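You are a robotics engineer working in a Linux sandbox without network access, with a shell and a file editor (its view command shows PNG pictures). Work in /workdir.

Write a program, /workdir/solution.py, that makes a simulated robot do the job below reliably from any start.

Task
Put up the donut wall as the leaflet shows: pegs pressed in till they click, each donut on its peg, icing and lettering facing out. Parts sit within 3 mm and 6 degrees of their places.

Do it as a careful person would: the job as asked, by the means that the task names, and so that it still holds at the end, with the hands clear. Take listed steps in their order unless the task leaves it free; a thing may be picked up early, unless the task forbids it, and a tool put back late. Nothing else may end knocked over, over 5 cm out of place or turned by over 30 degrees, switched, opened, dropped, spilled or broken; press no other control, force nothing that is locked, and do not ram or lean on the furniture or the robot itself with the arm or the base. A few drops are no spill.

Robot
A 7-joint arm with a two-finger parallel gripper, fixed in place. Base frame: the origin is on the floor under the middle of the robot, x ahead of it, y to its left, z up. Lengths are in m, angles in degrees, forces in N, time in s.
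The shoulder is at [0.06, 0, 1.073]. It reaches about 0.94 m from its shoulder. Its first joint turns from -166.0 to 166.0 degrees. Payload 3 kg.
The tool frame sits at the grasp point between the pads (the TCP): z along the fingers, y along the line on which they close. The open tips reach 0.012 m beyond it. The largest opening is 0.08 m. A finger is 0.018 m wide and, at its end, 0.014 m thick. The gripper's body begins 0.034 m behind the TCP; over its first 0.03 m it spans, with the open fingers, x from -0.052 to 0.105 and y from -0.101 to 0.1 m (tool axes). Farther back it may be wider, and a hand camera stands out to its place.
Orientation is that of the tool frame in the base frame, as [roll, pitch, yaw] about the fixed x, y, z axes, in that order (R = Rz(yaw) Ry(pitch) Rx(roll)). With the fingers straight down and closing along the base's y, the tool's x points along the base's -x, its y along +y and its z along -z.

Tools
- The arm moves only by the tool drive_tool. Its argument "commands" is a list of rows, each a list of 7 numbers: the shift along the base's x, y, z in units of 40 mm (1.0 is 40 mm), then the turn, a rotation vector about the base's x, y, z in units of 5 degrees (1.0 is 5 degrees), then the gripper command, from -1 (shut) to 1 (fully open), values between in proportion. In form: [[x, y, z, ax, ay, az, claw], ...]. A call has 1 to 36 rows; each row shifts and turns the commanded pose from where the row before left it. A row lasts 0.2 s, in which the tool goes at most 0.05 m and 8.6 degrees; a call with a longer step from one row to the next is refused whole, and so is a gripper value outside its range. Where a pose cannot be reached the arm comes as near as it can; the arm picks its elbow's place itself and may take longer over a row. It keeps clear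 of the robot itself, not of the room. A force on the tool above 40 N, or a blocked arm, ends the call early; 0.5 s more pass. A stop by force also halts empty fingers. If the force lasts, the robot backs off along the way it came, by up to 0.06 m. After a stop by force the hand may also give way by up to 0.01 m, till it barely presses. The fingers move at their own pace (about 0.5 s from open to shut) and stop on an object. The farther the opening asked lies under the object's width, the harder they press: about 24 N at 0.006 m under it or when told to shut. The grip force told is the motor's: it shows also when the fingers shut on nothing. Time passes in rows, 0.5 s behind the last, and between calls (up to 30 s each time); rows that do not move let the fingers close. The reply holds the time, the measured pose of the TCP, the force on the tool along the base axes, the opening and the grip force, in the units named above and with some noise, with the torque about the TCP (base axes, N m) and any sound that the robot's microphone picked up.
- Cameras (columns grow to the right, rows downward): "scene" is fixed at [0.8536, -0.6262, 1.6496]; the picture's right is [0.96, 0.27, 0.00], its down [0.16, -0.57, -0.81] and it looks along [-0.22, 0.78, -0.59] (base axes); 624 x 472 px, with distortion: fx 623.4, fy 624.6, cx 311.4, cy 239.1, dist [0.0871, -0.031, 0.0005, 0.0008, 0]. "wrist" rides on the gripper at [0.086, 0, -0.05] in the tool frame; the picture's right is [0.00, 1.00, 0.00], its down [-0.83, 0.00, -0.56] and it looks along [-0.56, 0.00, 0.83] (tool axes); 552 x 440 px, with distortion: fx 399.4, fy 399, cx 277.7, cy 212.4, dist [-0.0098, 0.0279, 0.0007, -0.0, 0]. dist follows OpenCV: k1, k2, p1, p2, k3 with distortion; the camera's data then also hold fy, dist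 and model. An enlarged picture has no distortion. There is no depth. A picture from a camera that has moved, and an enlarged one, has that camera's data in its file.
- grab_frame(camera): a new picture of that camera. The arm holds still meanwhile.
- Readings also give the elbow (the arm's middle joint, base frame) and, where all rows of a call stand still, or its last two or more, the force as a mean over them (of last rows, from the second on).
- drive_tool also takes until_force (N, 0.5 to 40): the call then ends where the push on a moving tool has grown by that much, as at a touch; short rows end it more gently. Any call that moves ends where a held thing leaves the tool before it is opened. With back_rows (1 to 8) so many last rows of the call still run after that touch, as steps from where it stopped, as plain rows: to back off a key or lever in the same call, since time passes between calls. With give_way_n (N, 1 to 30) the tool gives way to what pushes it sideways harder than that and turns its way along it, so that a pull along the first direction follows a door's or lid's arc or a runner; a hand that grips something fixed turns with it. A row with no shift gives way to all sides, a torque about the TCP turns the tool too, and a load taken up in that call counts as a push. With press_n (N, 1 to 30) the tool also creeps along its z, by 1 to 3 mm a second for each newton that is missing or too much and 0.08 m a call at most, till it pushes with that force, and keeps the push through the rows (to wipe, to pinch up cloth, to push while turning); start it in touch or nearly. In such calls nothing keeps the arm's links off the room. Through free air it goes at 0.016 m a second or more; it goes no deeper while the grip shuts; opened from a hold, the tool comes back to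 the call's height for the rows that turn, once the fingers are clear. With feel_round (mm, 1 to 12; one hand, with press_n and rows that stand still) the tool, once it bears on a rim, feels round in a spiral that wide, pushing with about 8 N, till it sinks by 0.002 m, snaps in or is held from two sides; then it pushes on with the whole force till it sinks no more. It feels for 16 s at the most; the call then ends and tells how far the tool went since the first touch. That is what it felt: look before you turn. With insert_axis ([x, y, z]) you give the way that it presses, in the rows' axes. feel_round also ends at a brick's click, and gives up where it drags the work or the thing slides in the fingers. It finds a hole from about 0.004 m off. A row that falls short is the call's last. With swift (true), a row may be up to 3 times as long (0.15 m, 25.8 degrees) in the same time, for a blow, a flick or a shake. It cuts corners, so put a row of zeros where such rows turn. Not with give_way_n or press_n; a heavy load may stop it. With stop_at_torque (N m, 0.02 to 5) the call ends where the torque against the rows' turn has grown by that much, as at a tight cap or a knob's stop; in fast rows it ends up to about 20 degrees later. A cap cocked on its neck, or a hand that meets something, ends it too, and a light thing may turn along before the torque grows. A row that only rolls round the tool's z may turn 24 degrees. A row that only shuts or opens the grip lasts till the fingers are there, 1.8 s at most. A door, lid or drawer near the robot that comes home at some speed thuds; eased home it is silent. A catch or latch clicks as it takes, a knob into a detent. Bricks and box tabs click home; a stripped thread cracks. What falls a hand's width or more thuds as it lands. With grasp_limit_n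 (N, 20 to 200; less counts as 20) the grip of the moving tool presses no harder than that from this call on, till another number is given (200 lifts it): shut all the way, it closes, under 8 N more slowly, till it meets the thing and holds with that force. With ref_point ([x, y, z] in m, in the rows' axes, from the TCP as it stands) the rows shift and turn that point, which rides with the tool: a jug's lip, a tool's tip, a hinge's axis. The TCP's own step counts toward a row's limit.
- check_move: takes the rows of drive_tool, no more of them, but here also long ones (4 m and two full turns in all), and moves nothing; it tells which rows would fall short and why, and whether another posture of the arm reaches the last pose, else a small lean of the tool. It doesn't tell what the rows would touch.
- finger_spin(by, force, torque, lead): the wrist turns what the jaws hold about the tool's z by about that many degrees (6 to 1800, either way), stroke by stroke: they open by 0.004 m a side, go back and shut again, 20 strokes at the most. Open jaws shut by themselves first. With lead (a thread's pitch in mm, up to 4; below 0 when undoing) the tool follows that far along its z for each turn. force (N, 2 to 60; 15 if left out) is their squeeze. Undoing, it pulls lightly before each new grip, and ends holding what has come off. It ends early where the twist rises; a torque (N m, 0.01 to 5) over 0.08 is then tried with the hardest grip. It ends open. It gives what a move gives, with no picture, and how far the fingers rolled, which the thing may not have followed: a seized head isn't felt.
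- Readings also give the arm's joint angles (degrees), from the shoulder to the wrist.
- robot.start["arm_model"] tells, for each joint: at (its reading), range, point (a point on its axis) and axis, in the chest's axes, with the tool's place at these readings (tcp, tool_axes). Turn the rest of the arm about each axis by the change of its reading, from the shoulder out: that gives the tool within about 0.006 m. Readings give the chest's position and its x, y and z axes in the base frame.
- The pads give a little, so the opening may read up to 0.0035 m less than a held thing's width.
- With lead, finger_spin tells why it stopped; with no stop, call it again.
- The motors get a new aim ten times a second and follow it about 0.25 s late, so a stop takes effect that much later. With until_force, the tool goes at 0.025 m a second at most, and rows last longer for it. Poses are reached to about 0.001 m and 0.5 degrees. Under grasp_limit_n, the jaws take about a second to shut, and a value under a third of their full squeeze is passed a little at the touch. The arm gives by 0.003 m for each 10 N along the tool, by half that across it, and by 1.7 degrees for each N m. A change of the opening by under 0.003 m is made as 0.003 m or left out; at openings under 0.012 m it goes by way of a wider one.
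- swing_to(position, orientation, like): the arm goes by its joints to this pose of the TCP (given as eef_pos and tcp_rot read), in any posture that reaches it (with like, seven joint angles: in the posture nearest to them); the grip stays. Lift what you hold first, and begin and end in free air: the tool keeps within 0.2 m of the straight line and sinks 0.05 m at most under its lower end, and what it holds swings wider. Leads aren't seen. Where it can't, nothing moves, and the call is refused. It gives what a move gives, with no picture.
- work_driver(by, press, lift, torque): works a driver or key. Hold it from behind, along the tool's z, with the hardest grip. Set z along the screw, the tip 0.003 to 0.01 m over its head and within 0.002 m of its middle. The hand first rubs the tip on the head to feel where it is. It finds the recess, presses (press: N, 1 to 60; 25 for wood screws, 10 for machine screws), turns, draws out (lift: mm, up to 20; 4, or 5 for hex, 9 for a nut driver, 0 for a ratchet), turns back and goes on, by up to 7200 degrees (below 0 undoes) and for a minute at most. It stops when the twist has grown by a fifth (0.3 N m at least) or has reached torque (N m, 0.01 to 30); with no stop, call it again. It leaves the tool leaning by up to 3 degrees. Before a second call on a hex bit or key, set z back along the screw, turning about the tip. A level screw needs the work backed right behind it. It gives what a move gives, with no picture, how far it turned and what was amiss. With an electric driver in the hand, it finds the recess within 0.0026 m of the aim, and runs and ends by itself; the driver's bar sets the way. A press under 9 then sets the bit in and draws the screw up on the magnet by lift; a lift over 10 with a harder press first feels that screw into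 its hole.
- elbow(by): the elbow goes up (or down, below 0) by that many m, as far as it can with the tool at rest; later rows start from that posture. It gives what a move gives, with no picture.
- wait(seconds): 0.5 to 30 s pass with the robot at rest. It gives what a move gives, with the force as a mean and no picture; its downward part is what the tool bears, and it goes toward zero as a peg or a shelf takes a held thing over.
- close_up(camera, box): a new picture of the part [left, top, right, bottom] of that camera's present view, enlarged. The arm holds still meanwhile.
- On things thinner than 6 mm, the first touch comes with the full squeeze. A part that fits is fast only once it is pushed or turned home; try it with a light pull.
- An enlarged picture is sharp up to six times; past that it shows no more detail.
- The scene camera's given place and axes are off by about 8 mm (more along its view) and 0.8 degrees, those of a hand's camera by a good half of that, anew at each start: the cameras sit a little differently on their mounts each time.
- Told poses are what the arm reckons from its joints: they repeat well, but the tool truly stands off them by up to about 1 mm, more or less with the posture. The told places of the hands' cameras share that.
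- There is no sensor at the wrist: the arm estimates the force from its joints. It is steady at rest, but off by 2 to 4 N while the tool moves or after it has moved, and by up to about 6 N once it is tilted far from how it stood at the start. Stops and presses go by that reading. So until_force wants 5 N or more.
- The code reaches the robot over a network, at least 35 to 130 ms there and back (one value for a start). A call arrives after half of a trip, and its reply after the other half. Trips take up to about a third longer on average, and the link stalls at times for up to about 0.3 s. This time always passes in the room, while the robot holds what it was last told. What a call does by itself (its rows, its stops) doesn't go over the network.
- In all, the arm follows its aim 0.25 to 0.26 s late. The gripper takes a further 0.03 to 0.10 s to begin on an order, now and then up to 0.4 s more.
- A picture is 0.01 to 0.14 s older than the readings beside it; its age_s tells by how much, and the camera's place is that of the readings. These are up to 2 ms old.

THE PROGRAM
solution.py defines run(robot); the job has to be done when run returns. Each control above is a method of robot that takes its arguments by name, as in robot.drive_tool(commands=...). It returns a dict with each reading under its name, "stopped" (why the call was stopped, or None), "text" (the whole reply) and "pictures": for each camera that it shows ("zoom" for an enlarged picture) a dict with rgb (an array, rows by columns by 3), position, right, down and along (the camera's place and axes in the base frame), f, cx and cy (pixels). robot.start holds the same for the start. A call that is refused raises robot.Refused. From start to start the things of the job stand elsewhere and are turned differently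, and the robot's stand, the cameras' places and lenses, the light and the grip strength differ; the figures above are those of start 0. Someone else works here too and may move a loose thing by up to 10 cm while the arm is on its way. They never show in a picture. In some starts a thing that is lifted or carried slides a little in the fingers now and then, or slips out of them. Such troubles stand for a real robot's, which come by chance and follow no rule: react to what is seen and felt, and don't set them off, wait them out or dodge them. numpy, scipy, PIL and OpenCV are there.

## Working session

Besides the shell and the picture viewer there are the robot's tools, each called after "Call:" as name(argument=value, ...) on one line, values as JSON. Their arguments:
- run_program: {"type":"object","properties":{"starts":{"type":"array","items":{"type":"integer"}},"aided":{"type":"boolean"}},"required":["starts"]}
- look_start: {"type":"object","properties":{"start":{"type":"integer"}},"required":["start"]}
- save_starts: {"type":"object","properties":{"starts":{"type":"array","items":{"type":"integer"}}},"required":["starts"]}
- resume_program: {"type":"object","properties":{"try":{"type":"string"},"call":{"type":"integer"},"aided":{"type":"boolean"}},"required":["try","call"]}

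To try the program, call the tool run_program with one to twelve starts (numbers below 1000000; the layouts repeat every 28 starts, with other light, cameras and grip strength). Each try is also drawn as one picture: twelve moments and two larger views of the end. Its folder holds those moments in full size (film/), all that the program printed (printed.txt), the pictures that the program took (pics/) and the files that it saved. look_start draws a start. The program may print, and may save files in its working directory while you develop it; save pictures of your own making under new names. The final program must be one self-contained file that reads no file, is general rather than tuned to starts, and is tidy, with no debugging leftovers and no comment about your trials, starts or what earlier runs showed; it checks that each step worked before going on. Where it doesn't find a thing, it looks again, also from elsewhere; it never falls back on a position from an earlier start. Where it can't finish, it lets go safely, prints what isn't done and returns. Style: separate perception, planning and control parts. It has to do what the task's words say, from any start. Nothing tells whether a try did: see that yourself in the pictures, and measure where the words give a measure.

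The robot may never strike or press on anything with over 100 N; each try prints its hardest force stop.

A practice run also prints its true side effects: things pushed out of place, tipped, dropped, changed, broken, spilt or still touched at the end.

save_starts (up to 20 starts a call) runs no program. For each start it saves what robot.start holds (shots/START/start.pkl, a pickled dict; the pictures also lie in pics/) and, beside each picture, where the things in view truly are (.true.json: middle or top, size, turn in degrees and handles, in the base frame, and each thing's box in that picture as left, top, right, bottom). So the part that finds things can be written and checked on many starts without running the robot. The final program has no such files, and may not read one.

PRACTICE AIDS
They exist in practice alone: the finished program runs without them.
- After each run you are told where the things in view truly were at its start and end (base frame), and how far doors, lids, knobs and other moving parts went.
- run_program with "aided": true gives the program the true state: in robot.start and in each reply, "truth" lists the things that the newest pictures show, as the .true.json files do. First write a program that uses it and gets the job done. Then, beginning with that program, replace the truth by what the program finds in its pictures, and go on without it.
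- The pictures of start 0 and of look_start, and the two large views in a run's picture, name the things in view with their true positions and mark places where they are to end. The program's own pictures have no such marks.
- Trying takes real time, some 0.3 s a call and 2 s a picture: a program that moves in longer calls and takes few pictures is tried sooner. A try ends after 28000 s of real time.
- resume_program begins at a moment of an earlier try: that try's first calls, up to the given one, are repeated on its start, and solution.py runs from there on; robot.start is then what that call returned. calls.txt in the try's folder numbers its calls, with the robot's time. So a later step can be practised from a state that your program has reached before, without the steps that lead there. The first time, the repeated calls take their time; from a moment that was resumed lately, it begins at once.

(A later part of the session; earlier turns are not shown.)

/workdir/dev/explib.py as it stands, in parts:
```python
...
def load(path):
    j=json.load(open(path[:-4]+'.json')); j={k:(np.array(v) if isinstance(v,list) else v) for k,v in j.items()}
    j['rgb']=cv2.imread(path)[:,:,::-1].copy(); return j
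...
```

```bash
cd /workdir && sed -n 290,540p src/d2_job.py; cat dev/dbg.py dev/run_dev.py dev/lib.py dev/show.py dev/notes.py dev/seg.sh dev/x1.py dev/data.py
```

```text
        arm.move(shift(0, 0, 0.05) @ arm.aim, speed=0.1)
        return hold

    def fetch_sign(self):
        """Brings the sign to a handier spot, if it can be reached at all."""
        if not self.room.choose(grasps(self.room, self.sign, SIGN_FETCHES, 0.075, 0.06, 0.05), None):
            return
        spot = self.free_spot(0.07)
        hold = self.take_sign(self.room.choose(grasps(self.room, self.sign, SIGN_FETCHES, 0.075, 0.06, 0.05), self.arm.joints))
        self.note_sign(self.put_down(spot, hold, 0.05))

    def ready_sign(self):
        """Fetches the sign beforehand if the board, once it is up, would be in the way."""
        if self.find_the_sign(everywhere=False) and not self.sign_grasp(self.room.supposing(board=board_boxes(self.seat))):
            self.fetch_sign()

    def put_up_sign(self):
        arm = self.arm
        if not self.find_the_sign():
            raise Trouble("the sign was not found")
        option = self.sign_grasp(self.room)
        if not option:
            self.fetch_sign()
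            raise Trouble("the sign is out of reach")
        hold = self.take_sign(option)
        above, seated = self.begin(self.sign_way(hold)).tools
        self.look()
        arm.arrive(shift(0, 0, TAB[2] + 0.005) @ seated)
        arm.through([shift(0, 0, -0.004) @ seated], 0.02, until_force=7)
        miss = place(inverse(self.seat) @ arm.tool @ inverse(hold)) - BOARD[2] * Z
        print("sign miss", miss * 1000)
        if miss[2] > 0.006:
            arm.press(8, -Z, feel=3)
            miss = place(inverse(self.seat) @ arm.tool @ inverse(hold)) - BOARD[2] * Z
            print("sign miss after feel", miss * 1000)
        self.let_go(0.05, 0.06)
        self.room.things["board"].append(Box.on(self.seat @ shift(0, 0, BOARD[2]), SIGN))

    def check_wall(self):
        """Measures how the board stands."""
        picture = self.view(carry(self.seat, 0.13 * Z), heading(self.foot[:, 0]) + np.array([0, 15, -15]), (50, 58, 42), 0.34,
                            but=["board", "foot"])
        picture.screens += self.room.things["board"][2:]
        board, support, _ = fit([picture], board_outline, self.seat, [0.0003, 0.001, 0, 0, 2, 0.2], 0.008)
        print("wall", support, *(part.round(4) for part in difference(np.eye(4), inverse(self.seat) @ board)))
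        self.board = board

    # The pegs ------------------------------------------------------------------------------------
    def find_the_pegs(self):
        for holder in itertools.chain([self.peg_holder], map(find_peg_holder, self.survey(["left", "front"]))):
            if holder is None or not self.on_table(holder):
                continue
            for picture in itertools.islice(self.close_views(carry(holder, 0.03 * Z), 0.25), 2):
                close = find_peg_holder(picture)
                if close is not None:
                    seats = [close @ shift(seat) for seat in PEG_SEATS]
                    self.peg_holder = close
                    self.note_pegs([seat for seat in seats if shows_peg(picture, seat) is not False])
                    return
        raise Trouble("the pegs were not found")

    def note_pegs(self, pegs):
        self.standing_pegs = pegs
        self.room.things["pegs"] = [Box.on(self.peg_holder, PEG_HOLDER)] + [peg_box(peg) for peg in pegs]
        self.room.things["unseen"] = [Box.between(np.eye(4), (-2, -2, 0), (2, 2, TABLE_Z + 0.022))]

    def take_peg(self):
        arm = self.arm
        if not self.standing_pegs:
            self.find_the_pegs()
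        options = []
        for peg in self.standing_pegs:
            in_the_way = 8 * carry(inverse(self.foot), place(peg))[1]
            options += [option._replace(cost=option.cost + in_the_way, hold=(peg, option.hold))
                        for option in grasps(self.room, peg, PEG_HOLDS, 0.03, 0.055, 0.03)]
        option = self.begin(options)
        if not option:
            raise Trouble("no peg is within reach")
        guess, hold = option.hold
        peg = fit_peg([self.look()], guess)
        if peg is None:
            self.standing_pegs = []
            raise Trouble("the peg is not where it was")
        peg = shift(place(peg) - place(guess)) @ guess
        self.descend(peg @ hold, 0.03)
        arm.grip(0)
        if abs(arm.opening - 2 * PEG_RADIUS) > 0.004:
            self.let_go(0.03, 0.06)
            self.standing_pegs = []
            raise Trouble("the fingers missed the peg")
        self.note_pegs([other for other in self.standing_pegs if other is not guess])
        self.hold([peg_box(peg)])
        hold = upright_hold(inverse(peg) @ arm.tool)
        self.look()
        arm.move(shift(0, 0, 0.02) @ arm.aim, speed=0.04)
        arm.move(shift(0, 0, 0.045) @ arm.aim)
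        return hold

    def press_peg(self, index):
        arm = self.arm
        hold = self.take_peg()
        lean = turn(Y, ROCK / 2)
        if not self.begin([Option(0, [on_wall(self.seat @ lean, index, PEG_BODY + out) @ hold for out in (0.06, 0)])]):
            raise Trouble("the hole is out of reach")
        picture = self.look(but=["board"])
        picture.screens += [Box(arm.tool @ box.frame, 2 * box.half + 0.004) for box in arm.load]
        board, support, _ = fit([picture], lambda eye: np.concatenate([board_outline(eye), holes_outline(self.empty_holes)]),
                                self.board, [0.002, 0.002, 0.002, 0.3, 1.5, 0.4], 0.006)
        print("board seen", support, (place(inverse(self.seat) @ board) * 1000).round(1), difference(np.eye(4), inverse(self.seat) @ board)[1].round(1))
        hole = pose(on_wall(self.seat @ lean, index, 0)[:3, :3], place(on_wall(board, index, 0)))
        near, touching, home = (hole @ shift(0, 0, PEG_BODY + out) @ hold for out in (PEG_TENON + 0.008, PEG_TENON, 0))
        arm.arrive(near, point=(0, 0, 0.043))
        arm.clicked = False
        arm.through([touching], 0.02)
        axis = -hole[:3, 2]
        arm.press(8, axis, feel=3)
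        for newtons in (10, 13):
            if not arm.clicked:
                arm.press(newtons, axis)
        print("peg", index, arm.clicked, (place(inverse(home) @ arm.tool) * 1000).round(1))
        arm.through([shift(-0.002 * axis) @ arm.tool], 0.02)
        self.let_go(0.03, 0.08)
        self.look()
        self.empty_holes.remove(index)
        self.room.things.setdefault("hung", []).append(peg_box(on_wall(self.seat, index, PEG_BODY)))

    # The donuts ----------------------------------------------------------------------------------
    def note_donuts(self, picture):
        """Takes in the loose donuts that the picture shows, and forgets those that it shows to be gone."""
        seen = [(colour, donut) for colour, donut in find_donuts(picture) if self.on_table(donut)]
        kept = [(colour, donut) for colour, donut in self.loose_donuts
                if all(apart(donut, other)[0] > 0.035 for _, other in seen)
                and not (picture.shows(carry(donut, grid([-0.03, 0.03], [-0.03, 0.03], [0]))).all() and face_of(picture, donut) != colour)]
        self.loose_donuts = seen + kept
        self.room.things["donuts"] = [box for _, donut in self.loose_donuts for box in donut_boxes(donut)]
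        return seen

    def find_a_donut(self, colour):
        """A loose donut of this colour as two close pictures show it, and one of the pictures."""
        surveys = self.survey(["right", "front"])
        for _ in range(20):
            known = [donut for icing, donut in self.loose_donuts if icing == colour]
            if not known:
                picture = next(surveys, None)
                if picture is None:
                    break
                self.note_donuts(picture)
                continue
            guess = min(known, key=lambda donut: apart(donut, shift(SHOULDER))[0])
            pictures = []
            for picture in itertools.islice(self.close_views(place(guess), 0.16, (48, 58, 38, 68)), 2):
                near = [donut for icing, donut in self.note_donuts(picture) if icing == colour and apart(donut, guess)[0] < 0.012]
                if not near:
                    break
                pictures.append(picture)
                guess = near[0]
            else:
                donut, support = fit_donut(pictures, guess, colour)
                print("donut", colour, support, place(donut).round(4), np.degrees(np.arccos(donut[2, 2])).round(1))
                if support > 0.4:
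                    return along_axis(Z if donut[2, 2] > np.cos(np.radians(4.5)) else donut[:3, 2], place(donut)), pictures[0]
        raise Trouble(f"no {colour} donut was found")

    def donut_grasps(self, donut, picture, holds):
        """Grasps of the donut; those that bring a fingertip down on anything but bare table cost more."""
        others = [box for _, other in self.loose_donuts if apart(other, donut)[0] > 0.02 for box in donut_boxes(other)]
        options = []
        for option in grasps(self.room.supposing(donuts=others), donut, holds, 0.07, 0.06, 0.06):
            tips = carry(option.tools[1], grid([-0.011, 0, 0.011], [-0.052, -0.04, -0.03, 0.03, 0.04, 0.052], [0.012]))
            _, warm, _ = picture.tones_at(tips * (1, 1, 0) + (TABLE_Z + 0.007) * Z)
            on_slate = tips[:, 2].min() < TABLE_Z + 0.008 and donut[2, 2] > 0.999
            options.append(option._replace(cost=option.cost + 12 * on_slate * np.mean(warm < 8)))
        return options

    def take_donut(self, colour, donut, option):
        arm = self.arm
        arm.travel(option.joints)
        picture = self.look()
        again, support = fit_donut([picture], donut, colour)
        if support < 0.4 or apart(again, donut)[0] > 0.005 or face_of(picture, again) != colour:
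            self.note_donuts(picture)
            raise Trouble("the donut is not where it was")
        self.descend(option.tools[1], 0.07)
        arm.grip(0.058)
        arm.grip(0.049)
        self.loose_donuts = [(icing, other) for icing, other in self.loose_donuts if apart(other, donut)[0] > 0.02]
        self.room.things["donuts"] = [box for _, other in self.loose_donuts for box in donut_boxes(other)]
        self.hold(donut_boxes(donut))
        hold = upright_hold(inverse(donut) @ arm.tool)
        self.look()
        arm.move(shift(0, 0, 0.06) @ arm.aim, speed=0.1)
        return hold

    def donut_way(self, index, hold):
        tools = [on_wall(self.board, index, out, 0.001) @ hold for out in (0.085, DONUT_STANDOFF)]
        return [Option(0, tools)] if self.room.hand_gap(tools, 0.064).min() > 0.002 else []

    def hang_donut(self, index):
        arm, colour = self.arm, ICINGS[index]
        donut, picture = self.find_a_donut(colour)
        options = self.donut_grasps(donut, picture, DONUT_HOLDS)
        option = self.room.choose(options, arm.joints, lambda option: self.room.choose(self.donut_way(index, upright_hold(option.hold)), None))
        if not option:
            spot = self.free_spot(0.045)
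            option = self.room.choose(options, arm.joints)
            if option:
                hold = self.take_donut(colour, donut, option)
                self.loose_donuts.append((colour, self.put_down(spot + 0.0115 * Z, hold, 0.07)))
            raise Trouble("the donut is out of reach")
        hold = self.take_donut(colour, donut, option)
        before, near, home = (on_wall(self.board, index, out, 0.001) @ hold for out in (0.085, 0.058, DONUT_STANDOFF))
        if not self.begin([Option(0, [before, home])]):
            raise Trouble("the peg is out of reach")
        print("donut hold", hold[:3, 2].round(2), (place(inverse(hold)) * 1000).round(1))
        self.look()
        arm.arrive(near)
        arm.arrive(home, speed=0.04)
        arm.arrive(shift(0, 0, -0.0015) @ home, speed=0.02)
        self.look()
        self.let_go(0.064, 0.08)
        self.look()
        self.room.things["hung"] += donut_boxes(on_wall(self.board, index, DONUT_STANDOFF))

    # The whole -----------------------------------------------------------------------------------
    def attempt(self, step, *arguments):
        for tries_left in range(5, -1, -1):
            try:
                return step(*arguments)
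            except Trouble as trouble:
                print(f"{step.__name__}{arguments}: {trouble}")
                if isinstance(trouble, Dropped):
                    self.arm.rest(2)
                    self.arm.robot.grab_frame(camera="scene")
                    self.look()
                if not tries_left or self.arm.load:
                    raise

    def do(self):
        for step in (self.find_the_foot, self.find_the_board, self.calibrate_camera, self.ready_sign, self.put_up_board,
                     self.put_up_sign, self.check_wall):
            self.attempt(step)
        for index in (0, 1, 2, 5, 4, 3):
            self.attempt(self.press_peg, index)
        self.check_wall()
        for index in range(6):
            self.attempt(self.hang_donut, index)
        self.check_wall()


import json, io, contextlib
class Spy:
    """wraps the robot: keeps truth and an index of pictures"""
    def __init__(s,robot):
        s._r=robot; s.start=robot.start; s.Refused=robot.Refused; s.n=0; s.index=[]; s.truth=list(robot.start.get('truth',[])); s.tag=''; s.last=robot.start; s.pics=0
    def __getattr__(s,name):
        f=getattr(s._r,name)
        def call(**kw):
            s.n+=1
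            try: r=f(**kw)
            except s.Refused as e: s.log('%d REFUSED %s %s'%(s.n,name,e)); raise
            if 'eef_pos' in r:
                s.last=r
                extra=[l for l in r['text'].splitlines() if l.startswith(('heard','the tool went'))]
                s.log('%d %s %s t %.0f p %s F %s op %.4f g %.1f q %s %s %s'%(s.n,name,{k:v for k,v in kw.items() if k not in('commands','position','orientation','like','insert_axis')} or '',r['time'],r['eef_pos'],r['force'],r['opening'],r['grip_force'],np.round(r['joint angles']).astype(int).tolist(),(r['stopped'] or '')[:70],extra or ''))
            if r.get('pictures'):
                s.truth=r.get('truth',[]); s.pics+=1
                s.index.append(dict(n=s.n,tag=s.where(),kind=list(r['pictures'])[0],opening=s.last['opening'],truth=s.truth,mount=s.arm.mount.tolist(),gain=np.array(s.arm.gain).tolist()))
                json.dump(s.index,open('index.json','w'))
                s.log('%d PIC #%d %s'%(s.n,s.pics-1,s.where()))
            return r
        return call
    arm=None
    def where(s):
        import traceback
        return '>'.join(f.name+(':%d'%f.lineno)*0 for f in traceback.extract_stack() if f.name not in('call','where','look','run','<module>','<lambda>','attempt','do') and 'solution' in f.filename)
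    def log(s,t):
        with open('log.txt','a') as f: f.write(t+'\n')
    def things(s,name): return [t for t in s.truth if name in t['name']]
def run(robot):
    robot=Spy(robot); job=Job(robot); robot.arm=job.arm
    import builtins
    globals()['print']=lambda *a: robot.log('## '+' '.join(str(x) for x in a))
    np.set_printoptions(precision=4,suppress=True)
    try: job.do()
    except Exception as e:
        import traceback; robot.log('## FAIL '+traceback.format_exc()); builtins.print('FAIL',repr(e))
    json.dump(dict(foot=job.foot.tolist()),open('state.json','w'))
import sys, json, glob, os, pickle, time
exec(''.join(open(f).read() for f in sorted(glob.glob('/workdir/src/[a-c]*.py'))))
np.set_printoptions(precision=4,suppress=True,linewidth=180)
def raw(path):
    j=json.load(open(path[:-4]+'.json')); j['rgb']=cv2.imread(path)[:,:,::-1].copy(); return j
def save(n,im):
    im=np.clip(im,0,255).astype(np.uint8); cv2.imwrite(n,im[:,:,::-1] if im.ndim==3 else im)
def tile(ims,n):
    ims=[np.clip(i if i.ndim==3 else np.dstack([i]*3),0,255).astype(np.uint8) for i in ims]
    h=max(i.shape[0] for i in ims); w=max(i.shape[1] for i in ims); o=[]
    for i in ims:
        c=np.zeros((h,w,3),np.uint8); c[:i.shape[0],:i.shape[1]]=i; o.append(c)
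    while len(o)%n: o.append(o[0]*0)
    return np.vstack([np.hstack(o[k:k+n]) for k in range(0,len(o),n)])
def label(im,t):
    im=np.ascontiguousarray(np.clip(im,0,255).astype(np.uint8)); cv2.putText(im,str(t),(3,13),0,0.45,(255,255,0),1); return im
def P(path,mount=np.eye(4),opening=0.08,gain=np.ones(3)):
    p=Picture(raw(path),mount,gain,opening); return p
def draw(pic,outline,frame,im=None,col=(0,255,0),k=1):
    im=cv2.resize(pic.rgb,None,fx=k,fy=k,interpolation=cv2.INTER_CUBIC).clip(0,255).astype(np.uint8) if im is None else im
    pts=carry(frame,outline(carry(inverse(frame),pic.eye))[:,0]); pts=pts[pic.shows(pts)]
    for u in pic.project(pts): cv2.circle(im,tuple(int(round(c*16)) for c in (u+0.5)*k-0.5),10,col,-1,cv2.LINE_AA,4)
    return im
def shots(run):
    idx=json.load(open(run+'/index.json')); fs=sorted(f for f in glob.glob(run+'/pics/*.png') if not os.path.basename(f).startswith('000'))
    fs=fs[-len(idx):]
    for i,f in zip(idx,fs): i['file']=f
    return idx
def pic_of(i,mount=None,gain=None): return P(i['file'],np.array(i['mount']) if mount is None else mount,i['opening'],np.array(i.get('gain',np.ones(3))) if gain is None else gain)
exec(open('/workdir/dev/lib.py').read())
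# usage: show.py ncols scale tagregex runs...
import re
n=int(sys.argv[1]); k=float(sys.argv[2]); ims=[]
for r in sys.argv[4:]:
    for j,i in enumerate(shots(r)):
        if re.search(sys.argv[3],i['tag']+'/'+i['kind']+'#%d$'%j): ims.append(label(cv2.resize(raw(i['file'])['rgb'],None,fx=k,fy=k,interpolation=cv2.INTER_AREA),r.split('start')[-1]+' #%d '%j+i['tag']))
save('dev/g.png',tile(ims,n))
import sys,re
pat=sys.argv[1]
for r in sys.argv[2:]:
    print('==',r); n=0
    for l in open(r+'/log.txt'):
        m=re.match(r'(\d+) (\w+)',l)
        if m: n=m.group(1)
        if l.startswith('##'):
            if re.search(pat,l): print(' ',n,l[3:].strip()[:150])
        elif m and (re.search('thud|REFUSED|blocked|crack',l) or ('stopped' in l and not re.search('it sank|as much as was|snap|felt',l) and not ('left the tool' in l and re.search(r'op 0.0(4[6-9]|5[01])',l) and not re.search(r' g 0\.[0-4]',l)))):
            print(' ',re.sub(r' q \[.*?\]','',l.strip())[:200])
# seg.sh run from to : log lines between two call numbers
awk -v a=$2 -v b=$3 '{ if ($1+0>0) n=$1+0; if (n>=a && n<=b) print }' runs/$1/log.txt | sed -E 's/ q \[[^]]*\]//; s/drive_tool/dr/; s/; the commanded pose.*(\[|$)/ /; s/stopped in row/row/; s/hang_donut>|press_peg>|put_up_//' | cut -c1-${4:-170}
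def run(robot):
    robot=Spy(robot); job=Job(robot); robot.arm=arm=job.arm
    np.set_printoptions(precision=4,suppress=True)
    foot=np.array(FOOT_); job.foot=foot; job.room.furnish(foot); job.room.things['unseen']=[]; job.room.things['board']=board_boxes(job.seat)
    arm.width=0.03; hold=upright_hold(PEG_HOLDS[0][1]); seat=job.seat; ax=seat[:3,0]
    def tell(t):
        arm.look(); print(t,[(p['centre'],p['tilt']) for p in robot.things('donut peg') if p['centre'][2]>0.85],[(p['centre'],p['tilt']) for p in robot.things('peg board')],arm.force,arm.clicked,arm.tool[:3,3]); arm.clicked=False
    tell('start')
    for k in (2,1):
        home=on_wall(seat,k,PEG_BODY,0.002)@hold
        arm.move(home@shift(0,0,-0.05)); arm.grip(0); tell('before push')
        arm.move(home@shift(0,0,-0.026)); arm.through([home@shift(0,0,-0.012)],0.02,until_force=9); tell('pushed')
        arm.move(home@shift(0,0,-0.05)); tell('after push')
        arm.grip(0.03); arm.move(home); arm.grip(0); tell('gripped')
        arm.move(shift(0,0,-0.003)@home); tell('down 3'); arm.grip(0.03); tell('released')
        arm.move(home); arm.grip(0); arm.move(shift(0,0,0.003)@home); tell('up 3'); arm.grip(0.03); tell('released')
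        arm.move(home); arm.grip(0); arm.through([home@shift(0,0,-0.004)],0.01,until_force=5); tell('pulled'); arm.grip(0.03)
        arm.move(home@shift(0,0,-0.07)); tell('released')
exec(open('/workdir/dev/lib.py').read())
RUNS=sorted([r for r in glob.glob('/workdir/runs/01[45]_start*') if os.path.exists(r+'/cal.json')],key=lambda r:int(r.split('start')[-1]))
class Run:
    def __init__(s,r):
        s.r=r; s.n=int(r.split('start')[-1]); c=json.load(open(r+'/cal.json')); s.mount=np.array(c['mount']); s.foot=np.array(c['foot']); s.idx=shots(r)
        s.things=json.load(open(r+'/truth.json'))['things']; s.gain=np.ones(3)
        s.gain=white_balance(s.pics('cal'),s.foot)
    def pics(s,tag):
        out=[]
        for i in s.idx:
            if i['tag'].startswith(tag) and (i['tag']==tag or i['tag'][len(tag):].isdigit()):
                p=pic_of(i,s.mount,s.gain); p.truth=i['truth']; out.append(p)
        return out
    def get(s,name,truth=None): return [t for t in (truth or s.things) if name in t['name']]
    def board(s):
        b=s.get('peg board')[0]; B=standing(*b['centre'][:2],b['yaw']+90,0.748)
        return B if B[:3,0]@s.foot[:3,1]>0 else B@turn(Z,180)
    def sign(s,truth=None):
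        b=s.get('sign',truth)
        return standing(*b[0]['centre'][:2],b[0]['yaw']+90) if b else None
    def holder(s):
        b=s.get('peg holder'); b=b[0]; return standing(*b['centre'][:2],b['yaw']+(90 if b['size'][0]>b['size'][1] else 0))
R=[Run(r) for r in RUNS]
def err(A,B,sym=False):
    if A is None: return '        None        '
    if B is None: return '      no truth      '
    D=inverse(B)@A; y=heading(D[:,0]); y=(y+90)%180-90 if sym else y
    return '%5.1f %5.1f %4.1f %4.1f'%(*(place(D)*1000),y)
def crop(im,c,k,h=130,w=130):
    im=np.pad(im,((h,h),(w,w),(0,0))); x,y=int(c[0]*k),int(c[1]*k); x=min(max(x,0),im.shape[1]-2*w); y=min(max(y,0),im.shape[0]-2*h); return im[y:y+2*h,x:x+2*w]
```

View /workdir/start0/pics/000_scene.png

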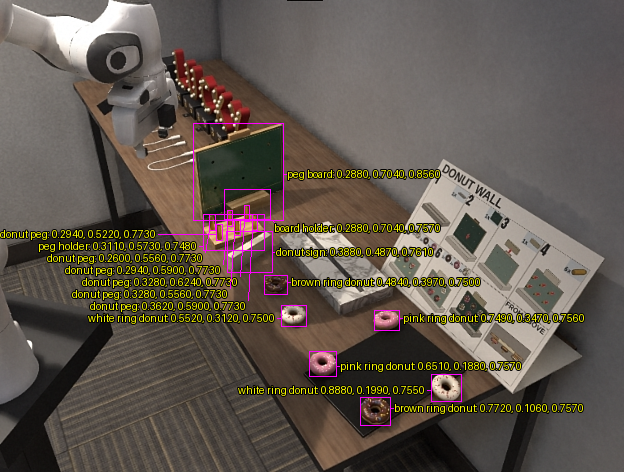

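```bash
cd /workdir && ls runs | tail -20 && ls runs/019_start30 runs/019_start30/film && sh dev/seg.sh 019_start30 1 75 200
```

```text
015_start17
015_start18
015_start19
015_start20
015_start21
015_start22
016_start12
017_start12
018_start12
019_start28
019_start29
019_start30
019_start31
019_start32
019_start33
019_start34
019_start35
019_start36
019_start37
020_start33
runs/019_start30:
calls.txt
film
film.png
index.json
log.txt
pics
printed.txt
solution.py
state.json

runs/019_start30/film:
00_0s.png
01_24s.png
02_60s.png
03_84s.png
04_107s.png
05_151s.png
06_191s.png
07_265s.png
08_327s.png
09_405s.png
10_540s.png
11_580s.png
1 dr  t 2 p [0.4459, 0.2925, 1.1495] F [1.4, 1.1, 0.3] op 0.0799 g 0.0  
2 swing_to  t 4 p [0.4125, 0.2956, 1.2059] F [1.1, -1.5, -0.5] op 0.0799 g 0.1  
3 PIC #0 find_the_foot>view
4 swing_to  t 6 p [0.2434, 0.5753, 1.1588] F [0.9, -1.1, 1.0] op 0.0799 g 0.0  
5 PIC #1 find_the_board>survey>view
6 swing_to  t 9 p [0.4683, 0.4448, 0.9928] F [-0.2, -0.5, 0.9] op 0.0799 g 0.0  
7 PIC #2 calibrate_camera
8 swing_to  t 12 p [0.4873, 0.5362, 0.9602] F [2.5, 0.1, 0.5] op 0.0799 g 0.0  
9 PIC #3 calibrate_camera
10 swing_to  t 14 p [0.5546, 0.4538, 0.9572] F [1.1, 1.1, 0.3] op 0.0799 g 0.1  
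11 swing_to  t 17 p [0.444, 0.4205, 0.9551] F [2.1, 4.3, -0.1] op 0.0799 g 0.0  
12 PIC #4 calibrate_camera
13 swing_to  t 19 p [0.5805, 0.4709, 1.0246] F [1.1, 3.7, -0.1] op 0.0799 g 0.0  
14 swing_to  t 21 p [0.5597, 0.4635, 0.9605] F [1.3, -0.8, 0.1] op 0.0799 g 0.0  
15 PIC #5 calibrate_camera
16 swing_to  t 24 p [0.2372, 0.5544, 1.1523] F [2.3, 2.3, 0.2] op 0.0799 g 0.1  
17 PIC #6 ready_sign>find_the_sign>survey>view
18 swing_to  t 26 p [0.2521, 0.5809, 1.0071] F [1.7, 3.0, -0.5] op 0.0799 g 0.1  
19 swing_to  t 28 p [0.2136, 0.6067, 0.86] F [2.6, 4.2, 0.4] op 0.0799 g 0.0  
20 PIC #7 ready_sign>find_the_sign>view
21 swing_to  t 31 p [0.1826, 0.5374, 0.9887] F [2.7, 1.9, -1.1] op 0.0799 g 0.1  
22 swing_to  t 32 p [0.2761, 0.6223, 1.0244] F [1.2, 1.3, 0.3] op 0.0799 g 0.1  
23 swing_to  t 34 p [0.2672, 0.6768, 1.1036] F [0.5, 0.8, -0.3] op 0.0799 g 0.1  
24 PIC #8 board>take_board>view
25 swing_to  t 37 p [0.2135, 0.77, 1.0286] F [0.9, 1.0, 0.0] op 0.0799 g 0.0  
26 swing_to  t 38 p [0.1951, 0.7932, 0.9999] F [2.0, 0.5, 0.8] op 0.0799 g 0.1  
27 PIC #9 board>take_board
28 dr  t 39 p [0.1973, 0.7973, 0.9703] F [2.2, 1.3, -2.1] op 0.0500 g 0.0  
29 dr {'until_force': 9} t 41 p [0.1997, 0.8007, 0.9401] F [0.7, 0.6, -0.2] op 0.0500 g 0.2  
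30 dr  t 42 p [0.1997, 0.8007, 0.94] F [0.7, 0.6, -0.2] op 0.0500 g 0.0  
31 dr  t 43 p [0.1998, 0.8004, 0.939] F [0.5, 0.8, -0.3] op 0.0119 g 33.1  
32 PIC #10 board>take_board
33 dr  t 45 p [0.1997, 0.8006, 0.9898] F [1.5, 1.3, -3.1] op 0.0119 g 32.8  
34 swing_to  t 47 p [0.436, 0.6153, 1.0528] F [0.8, 1.6, -2.4] op 0.0119 g 32.8  
35 swing_to  t 50 p [0.5058, 0.4956, 1.0151] F [1.8, -0.5, -4.3] op 0.0119 g 33.4  
36 PIC #11 board
## foot refit 1.0 [-0.5141  1.0316 -0.1219]
37 dr  t 51 p [0.5057, 0.4948, 0.9854] F [1.4, 0.2, -3.6] op 0.0119 g 32.9  
38 dr {'until_force': 14} t 54 p [0.5062, 0.4947, 0.9708] F [1.2, -0.2, 1.8] op 0.0119 g 33.0  
39 dr {'until_force': 14} t 56 p [0.5116, 0.501, 0.9676] F [-1.5, -1.8, -5.0] op 0.0119 g 32.9  
40 dr {'until_force': 14} t 57 p [0.5163, 0.5047, 0.9675] F [0.6, -1.1, -4.6] op 0.0119 g 33.0  
41 dr {'until_force': 14} t 58 p [0.5157, 0.5048, 0.9623] F [0.8, -1.0, -3.6] op 0.0119 g 32.9  
42 dr {'until_force': 14} t 60 p [0.5102, 0.5108, 0.9625] F [1.9, -2.0, -2.5] op 0.0119 g 32.9  
43 dr {'until_force': 14} t 62 p [0.5193, 0.5021, 0.9519] F [1.0, 0.5, -3.2] op 0.0119 g 32.8  
44 dr {'until_force': 14} t 63 p [0.5209, 0.5005, 0.9462] F [1.9, -1.0, -2.8] op 0.0119 g 33.3  
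45 dr {'until_force': 8} t 65 p [0.5215, 0.4995, 0.9405] F [2.3, -1.9, -0.5] op 0.0119 g 32.8 row 6: the force on the tool changed by as much as was aske 
## board miss [-1.0487  0.302   1.502 ]
46 dr  t 66 p [0.5215, 0.5005, 0.9408] F [1.6, -0.7, 1.3] op 0.0500 g 0.2  
47 dr  t 68 p [0.5153, 0.5064, 0.9989] F [2.2, 0.2, -0.4] op 0.0500 g 0.1  
48 swing_to  t 70 p [0.3432, 0.614, 1.0237] F [0.3, -0.2, 1.3] op 0.0500 g 0.1  
49 swing_to  t 72 p [0.2495, 0.6465, 0.8914] F [1.6, -2.0, 1.0] op 0.0500 g 0.1  
50 PIC #12 sign>find_the_sign>view
51 swing_to  t 76 p [0.2741, 0.6768, 0.8331] F [1.7, -0.4, -1.1] op 0.0500 g 0.2  
52 PIC #13 sign>take_sign
## sign refit 1.0 [-0.118  -0.3437  0.    ]
53 dr  t 78 p [0.2739, 0.6772, 0.8031] F [1.8, 1.9, -0.2] op 0.0500 g 0.0  
54 dr {'until_force': 9} t 80 p [0.2737, 0.6768, 0.7729] F [1.5, 0.6, 0.2] op 0.0500 g 0.1  
55 dr  t 81 p [0.2738, 0.6768, 0.7731] F [1.4, 0.5, 0.2] op 0.0500 g 0.0  
56 dr {'grasp_limit_n': 200} t 82 p [0.2738, 0.6768, 0.7731] F [1.4, 0.7, 0.3] op 0.0201 g 33.1  
57 PIC #14 sign>take_sign
58 dr  t 84 p [0.2736, 0.6774, 0.8229] F [1.9, 0.3, 0.1] op 0.0201 g 32.3  
59 swing_to  t 86 p [0.3604, 0.6357, 1.0728] F [1.7, 0.8, -0.1] op 0.0201 g 33.5  
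60 swing_to  t 89 p [0.5213, 0.4998, 1.0212] F [0.9, -0.4, -0.3] op 0.0201 g 33.3  
61 PIC #15 sign
62 dr  t 90 p [0.5214, 0.5, 1.0024] F [1.3, 1.2, 0.1] op 0.0201 g 32.7  
63 dr {'until_force': 7} t 93 p [0.5218, 0.5004, 0.9812] F [1.5, -1.0, 6.2] op 0.0201 g 33.2  
## sign miss [0.2278 0.2786 0.0994]
64 dr  t 94 p [0.5217, 0.5004, 0.9811] F [1.4, -0.3, 1.2] op 0.0500 g 0.0  
65 dr  t 96 p [0.5216, 0.4999, 1.0372] F [0.9, 1.0, -1.1] op 0.0500 g 0.2  
66 swing_to  t 99 p [0.4307, 0.4088, 1.0972] F [2.4, 0.6, -0.8] op 0.0500 g 0.1  
67 PIC #16 check_wall>view
## wall 0.8448275862068966 [ 0.0015 -0.0006  0.    ] [ 0.     -0.6664 -0.0264]
68 swing_to  t 100 p [0.2273, 0.5242, 1.1403] F [1.6, -0.2, 0.9] op 0.0500 g 0.0  
69 PIC #17 take_peg>find_the_pegs>survey>view
70 swing_to  t 103 p [0.2135, 0.4966, 0.9321] F [0.2, 0.2, 0.4] op 0.0500 g 0.0  
71 PIC #18 take_peg>find_the_pegs>close_views>view
72 swing_to  t 105 p [0.2555, 0.4596, 0.8449] F [2.5, 0.1, 0.3] op 0.0500 g 0.1  
73 PIC #19 take_peg
74 dr  t 107 p [0.2557, 0.4601, 0.8201] F [2.2, -0.1, -0.7] op 0.0299 g 0.0  
75 dr {'until_force': 9} t 109 p [0.2555, 0.4598, 0.7896] F [1.8, 1.0, -0.5] op 0.0299 g 0.0  
```

View /workdir/runs/019_start30/film.png

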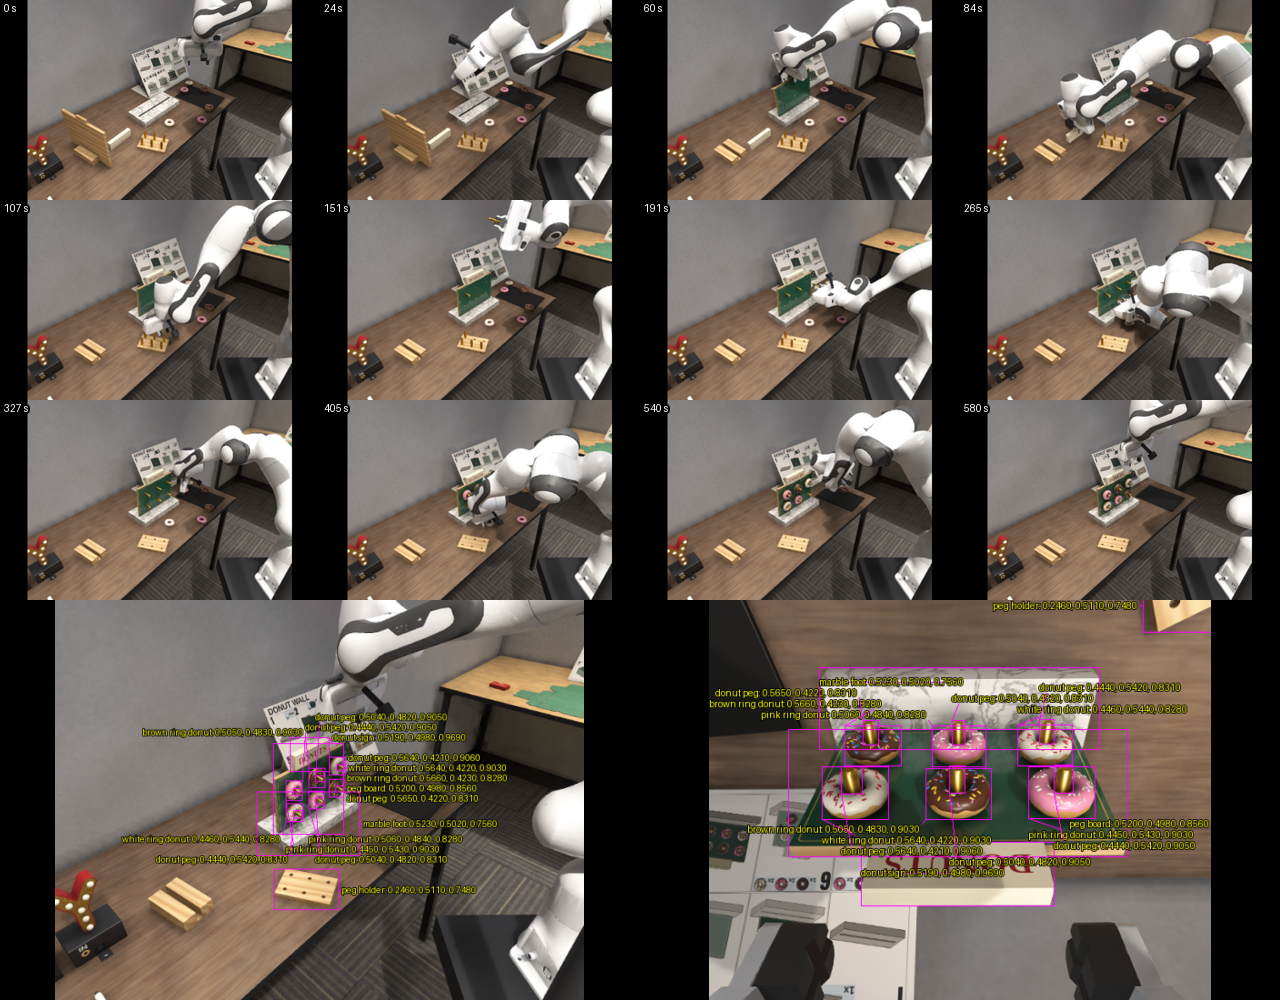

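```bash
cd /workdir && cat runs/019_start30/printed.txt | head -30; python - <<'E'
import json
i=json.load(open('runs/019_start30/index.json'))
print(i[-1]['truth'])
E
sh dev/seg.sh 019_start30 75 100 200; python dev/notes.py . runs/019_start30
```

```text
[{'name': 'peg board', 'centre': [0.52, 0.498, 0.856], 'size': [0.26, 0.216, 0.012], 'yaw': -45.0, 'tilt': 90, 'foot_top_z': [0.748, 0.964]}, {'name': 'donut sign', 'centre': [0.519, 0.498, 0.969], 'size': [0.13, 0.02, 0.042], 'yaw': -45.0, 'tilt': 0, 'foot_top_z': [0.948, 0.99]}, {'name': 'pink ring donut', 'centre': [0.506, 0.484, 0.828], 'size': [0.054, 0.054, 0.021], 'yaw': -46.0, 'tilt': 91, 'foot_top_z': [0.791, 0.865]}, {'name': 'brown ring donut', 'centre': [0.505, 0.483, 0.903], 'size': [0.054, 0.054, 0.021], 'yaw': -45.0, 'tilt': 92, 'foot_top_z': [0.869, 0.936]}, {'name': 'white ring donut', 'centre': [0.446, 0.544, 0.828], 'size': [0.054, 0.054, 0.021], 'yaw': -45.0, 'tilt': 91, 'foot_top_z': [0.797, 0.859]}, {'name': 'white ring donut', 'centre': [0.564, 0.422, 0.903], 'size': [0.054, 0.054, 0.021], 'yaw': 129.0, 'tilt': 91, 'foot_top_z': [0.873, 0.933]}, {'name': 'pink ring donut', 'centre': [0.445, 0.543, 0.903], 'size': [0.054, 0.054, 0.021], 'yaw': 138.0, 'tilt': 91, 'foot_top_z': [0.867, 0.939]}, {'name': 'brown ring donut', 'centre': [0.566, 0.423, 0.828], 'size': [0.054, 0.054, 0.021], 'yaw': 135.0, 'tilt': 91, 'foot_top_z': [0.795, 0.861]}, {'name': 'donut peg', 'centre': [0.564, 0.421, 0.906], 'size': [0.012, 0.012, 0.051], 'yaw': 135.0, 'tilt': 91, 'foot_top_z': [0.898, 0.913]}, {'name': 'donut peg', 'centre': [0.504, 0.482, 0.831], 'size': [0.012, 0.012, 0.051], 'yaw': 135.0, 'tilt': 91, 'foot_top_z': [0.824, 0.837]}, {'name': 'donut peg', 'centre': [0.444, 0.542, 0.831], 'size': [0.012, 0.012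, 0.051], 'yaw': 135.0, 'tilt': 91, 'foot_top_z': [0.824, 0.837]}, {'name': 'donut peg', 'centre': [0.444, 0.542, 0.905], 'size': [0.012, 0.012, 0.051], 'yaw': 134.0, 'tilt': 91, 'foot_top_z': [0.896, 0.915]}, {'name': 'donut peg', 'centre': [0.504, 0.482, 0.905], 'size': [0.012, 0.012, 0.051], 'yaw': 133.0, 'tilt': 92, 'foot_top_z': [0.896, 0.915]}, {'name': 'donut peg', 'centre': [0.565, 0.422, 0.831], 'size': [0.012, 0.012, 0.051], 'yaw': -172.0, 'tilt': 91, 'foot_top_z': [0.824, 0.837]}, {'name': 'marble foot', 'centre': [0.523, 0.502, 0.756], 'size': [0.29, 0.14, 0.032], 'yaw': -45.0, 'tilt': 0, 'foot_top_z': [0.74, 0.772]}, {'name': 'peg holder', 'centre': [0.246, 0.511, 0.748], 'size': [0.084, 0.136, 0.016], 'yaw': -17.0, 'tilt': 0, 'foot_top_z': [0.74, 0.756]}]
75 dr {'until_force': 9} t 109 p [0.2555, 0.4598, 0.7896] F [1.8, 1.0, -0.5] op 0.0299 g 0.0  
76 dr  t 110 p [0.2555, 0.4598, 0.7898] F [1.8, 1.1, -0.5] op 0.0299 g 0.1  
77 dr  t 111 p [0.2555, 0.4598, 0.7898] F [1.7, 0.7, 0.1] op 0.0116 g 32.6  
78 PIC #20 take_peg
79 dr  t 112 p [0.2557, 0.4596, 0.8106] F [1.9, -0.7, -0.2] op 0.0116 g 33.6  
80 dr  t 114 p [0.2552, 0.4592, 0.8545] F [2.2, 0.4, 0.2] op 0.0116 g 33.4  
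81 swing_to  t 116 p [0.3232, 0.4004, 0.8737] F [1.4, 1.6, -1.0] op 0.0116 g 33.4  
82 swing_to  t 118 p [0.398, 0.404, 0.8767] F [2.1, 4.3, -0.4] op 0.0116 g 33.6  
83 swing_to  t 120 p [0.3925, 0.4919, 0.9084] F [1.9, 4.9, -1.6] op 0.0116 g 33.1  
84 PIC #21 press_peg
## board seen 0.782608695652174 [ 1.3 -1.1 -1.3] [ 0.2 -0.4  0.2]
85 dr  t 122 p [0.4227, 0.5183, 0.9061] F [1.2, 4.6, -1.7] op 0.0116 g 32.9  
86 dr  t 124 p [0.4281, 0.524, 0.9065] F [2.4, 5.5, -1.6] op 0.0116 g 32.8  
87 dr {'press_n': 8, 'feel_round': 3} t 127 p [0.436, 0.5335, 0.9062] F [1.1, 3.1, -2.1] op 0.0116 g 33.1 row 10: it sank and bears again, or is held from two sides; ['the tool went since the first to
## peg 0 True [ 0.4 -1.1  3. ]
88 dr  t 128 p [0.4351, 0.5325, 0.9061] F [2.7, 4.8, -2.8] op 0.0116 g 32.6  
89 dr  t 129 p [0.4351, 0.5325, 0.9061] F [2.9, 4.7, -2.7] op 0.0296 g 0.1  
90 dr  t 131 p [0.3786, 0.4762, 0.9079] F [2.9, 5.2, -1.6] op 0.0296 g 0.1  
91 PIC #22 press_peg
92 swing_to  t 136 p [0.328, 0.4429, 0.8827] F [1.2, 1.4, -0.5] op 0.0296 g 0.0  
93 swing_to  t 138 p [0.2688, 0.5061, 0.8445] F [2.0, 1.3, 1.0] op 0.0296 g 0.1  
94 PIC #23 take_peg
95 dr  t 139 p [0.2697, 0.507, 0.82] F [1.0, -0.6, 0.6] op 0.0296 g 0.1  
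96 dr {'until_force': 9} t 141 p [0.2696, 0.5065, 0.7901] F [-0.7, -1.4, -0.1] op 0.0296 g 0.0  
97 dr  t 142 p [0.2695, 0.5064, 0.7901] F [-0.8, -1.4, -0.1] op 0.0296 g 0.1  
98 dr  t 143 p [0.2695, 0.5065, 0.7902] F [-0.8, -1.6, 0.3] op 0.0112 g 32.9  
99 PIC #24 take_peg
100 dr  t 145 p [0.2697, 0.5067, 0.8106] F [0.9, -1.1, 0.3] op 0.0112 g 32.8  
== runs/019_start30
  36 foot refit 1.0 [-0.5141  1.0316 -0.1219]
  45 board miss [-1.0487  0.302   1.502 ]
  52 sign refit 1.0 [-0.118  -0.3437  0.    ]
  63 sign miss [0.2278 0.2786 0.0994]
  67 wall 0.8448275862068966 [ 0.0015 -0.0006  0.    ] [ 0.     -0.6664 -0.0264]
  84 board seen 0.782608695652174 [ 1.3 -1.1 -1.3] [ 0.2 -0.4  0.2]
  87 peg 0 True [ 0.4 -1.1  3. ]
  103 REFUSED swing_to it found no way there; nothing moved
  105 REFUSED swing_to it found no way there; nothing moved
  108 REFUSED swing_to it found no way there; nothing moved
  112 board seen 0.6959459459459459 [ 1.  -1.9 -1.8] [-0.2 -0.4  0.4]
  115 peg 1 True [ 1.  -1.1  3.3]
  133 board seen 0.87 [ 3.2 -1.6 -1.4] [-0.2 -1.4  0.6]
  136 peg 2 True [-0.5 -0.8  3.4]
  156 board seen 1.0 [ 0.  -0.8 -0.1] [0.2 0.2 0.2]
  159 peg 5 True [ 2.  -1.   0.3]
  178 board seen 0.96875 [ 1.8 -1.2  0.1] [ 0.1 -1.6 -0. ]
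  181 peg 4 True [ 0.1 -0.4  1.2]
  199 board seen 1.0 [ 1.  -1.  -0.9] [ 0.2 -0.3  0.1]
  202 peg 3 True [ 1.  -0.7  0.2]
  209 wall 0.8275862068965517 [ 0.0014 -0.0008  0.    ] [-0.     -0.8212 -0.0501]
  216 donut pink 0.8650793650793651 [0.7166 0.3018 0.7576] 1.3
  230 donut hold [ 0.  0. -1.] [0.3 0.  4. ]
  244 donut brown 0.796875 [0.518  0.1797 0.7569] 1.1
  257 donut hold [ 0. -0. -1.] [0.  0.4 4.2]
  271 donut white 0.888 [0.3958 0.424  0.7504] 1.4
  281 hang_donut(2,): the thing slipped out of the fingers
  282 wait {'seconds': 2} t 413 p [0.3872, 0.4603, 1.0549] F [2.1, 2.5, -1.4] op 0.0490 g 0.1  ['heard: thud']
  291 donut white 0.875 [0.8094 0.2568 0.7546] 12.0
  304 donut hold [-0.59 -0.   -0.81] [0.1 0.3 8.6]
  323 donut white 0.9112903225806451 [0.3207 0.3149 0.7506] 0.6
  335 donut hold [ 0. -0. -1.] [0.2 0.  4.3]
  351 donut pink 0.8492063492063492 [0.413  0.2427 0.7505] 0.3
  358 drive_tool  t 517 p [0.4126, 0.2425, 0.7543] F [1.9, 0.6, 0.6] op 0.0493 g 0.0 stopped in row 1: the held thing left the tool; the commanded pose is
  363 donut hold [-0. -0. -1.] [-0.4 -0.3  3.8]
  377 donut brown 0.776 [0.7193 0.1673 0.7567] 1.7
  390 donut hold [ 0. -0. -1.] [-0.1  0.2  3.7]
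  402 wall 0.8706896551724138 [ 0.0014 -0.0008  0.    ] [-0.     -1.1253 -0.0702]
```

```bash
cd /workdir && python - <<'E'
import json
i=json.load(open('runs/019_start30/index.json'))
for k,x in enumerate(i):
    if k>42: print(k,x['n'],x['tag'],round(x['opening'],4),end=' | ')
E
cat dev/t24.py; python dev/show.py 4 0.55 '#(47|48|49|50|51|52|67|68|69|70|71|72)\b' runs/019_start30
```

```text
43 209 check_wall>view 0.0299 | 44 211 hang_donut>find_a_donut>survey>view 0.0299 | 45 213 hang_donut>find_a_donut>close_views>view 0.0299 | 46 216 hang_donut>find_a_donut>close_views>view 0.0299 | 47 218 hang_donut>take_donut 0.0299 | 48 224 hang_donut>take_donut 0.0496 | 49 231 hang_donut 0.0496 | 50 235 hang_donut 0.0496 | 51 238 hang_donut 0.0636 | 52 240 hang_donut>find_a_donut>close_views>view 0.0636 | 53 244 hang_donut>find_a_donut>close_views>view 0.0636 | 54 246 hang_donut>take_donut 0.0636 | 55 252 hang_donut>take_donut 0.0496 | 56 258 hang_donut 0.0493 | 57 262 hang_donut 0.0493 | 58 265 hang_donut 0.0643 | 59 269 hang_donut>find_a_donut>close_views>view 0.0643 | 60 271 hang_donut>find_a_donut>close_views>view 0.0643 | 61 273 hang_donut>take_donut 0.0643 | 62 279 hang_donut>take_donut 0.0503 | 63 283  0.049 | 64 284  0.049 | 65 287 hang_donut>find_a_donut>close_views>view 0.049 | 66 289 hang_donut>find_a_donut>close_views>view 0.049 | 67 291 hang_donut>find_a_donut>close_views>view 0.049 | 68 294 hang_donut>take_donut 0.049 | 69 300 hang_donut>take_donut 0.0496 | 70 305 hang_donut 0.0496 | 71 309 hang_donut 0.0496 | 72 312 hang_donut 0.0636 | 73 316 hang_donut>find_a_donut>survey>view 0.0636 | 74 318 hang_donut>find_a_donut>survey>view 0.0636 | 75 321 hang_donut>find_a_donut>close_views>view 0.0636 | 76 323 hang_donut>find_a_donut>close_views>view 0.0636 | 77 325 hang_donut>take_donut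 0.0636 | 78 331 hang_donut>take_donut 0.0466 | 79 336 hang_donut 0.0493 | 80 342 hang_donut 0.0493 | 81 345 hang_donut 0.0643 | 82 349 hang_donut>find_a_donut>close_views>view 0.0643 | 83 351 hang_donut>find_a_donut>close_views>view 0.0643 | 84 353 hang_donut>take_donut 0.0643 | 85 359 hang_donut>take_donut 0.0493 | 86 364 hang_donut 0.0496 | 87 368 hang_donut 0.0496 | 88 371 hang_donut 0.0636 | 89 375 hang_donut>find_a_donut>close_views>view 0.0636 | 90 377 hang_donut>find_a_donut>close_views>view 0.0636 | 91 379 hang_donut>take_donut 0.0636 | 92 385 hang_donut>take_donut 0.0496 | 93 391 hang_donut 0.0496 | 94 395 hang_donut 0.0496 | 95 398 hang_donut 0.0636 | 96 402 check_wall>view 0.0636 | exec(open('/workdir/dev/lib.py').read())
import re
for r in sys.argv[1:]:
    I=shots(r); L={int(l.split()[0]):l for l in open(r+'/log.txt') if re.match(r'\d+ (dr|sw|wait)',l)}
    def tl(i):
        s=json.load(open(i['file'][:-4]+'.json')); u,_,v=np.linalg.svd(np.c_[s['right'],s['down'],s['along']]); return pose(u@v,s['position'])@inverse(CAMERA)
    def near(i):
        tool=tl(i); T=[t for t in i['truth'] if 'ring' in t['name']]
        if not T: return None,np.zeros(3),tool
        t=min(T,key=lambda t:np.linalg.norm(t['centre']-place(tool))); return t,carry(inverse(tool),t['centre'])*1000,tool
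    for j,i in enumerate(I[:-1]):
        if i['tag'].endswith('take_donut') and i['opening']<0.053:
            t,l,tool=near(i); g=lambda n:re.search(r'op 0.0(\d+) g (\S+)',L[n]).groups() if n in L else None
            t2,l2,_=near(I[j+1])
            print(r[-2:],j,t['name'][:5],'z',t['centre'][2],'tilt %2d'%t['tilt'],'tool %2.0f'%np.degrees(np.arccos(-tool[2,2])),'rel %2.0f'%((heading(tool[:,1])-t['yaw'])%90),l.round(1),g(i['n']-1),g(i['n']+1),g(i['n']+2),I[j+1]['tag'][-10:],l2.round(1) if np.linalg.norm(l2)<30 else 'LOST')
```

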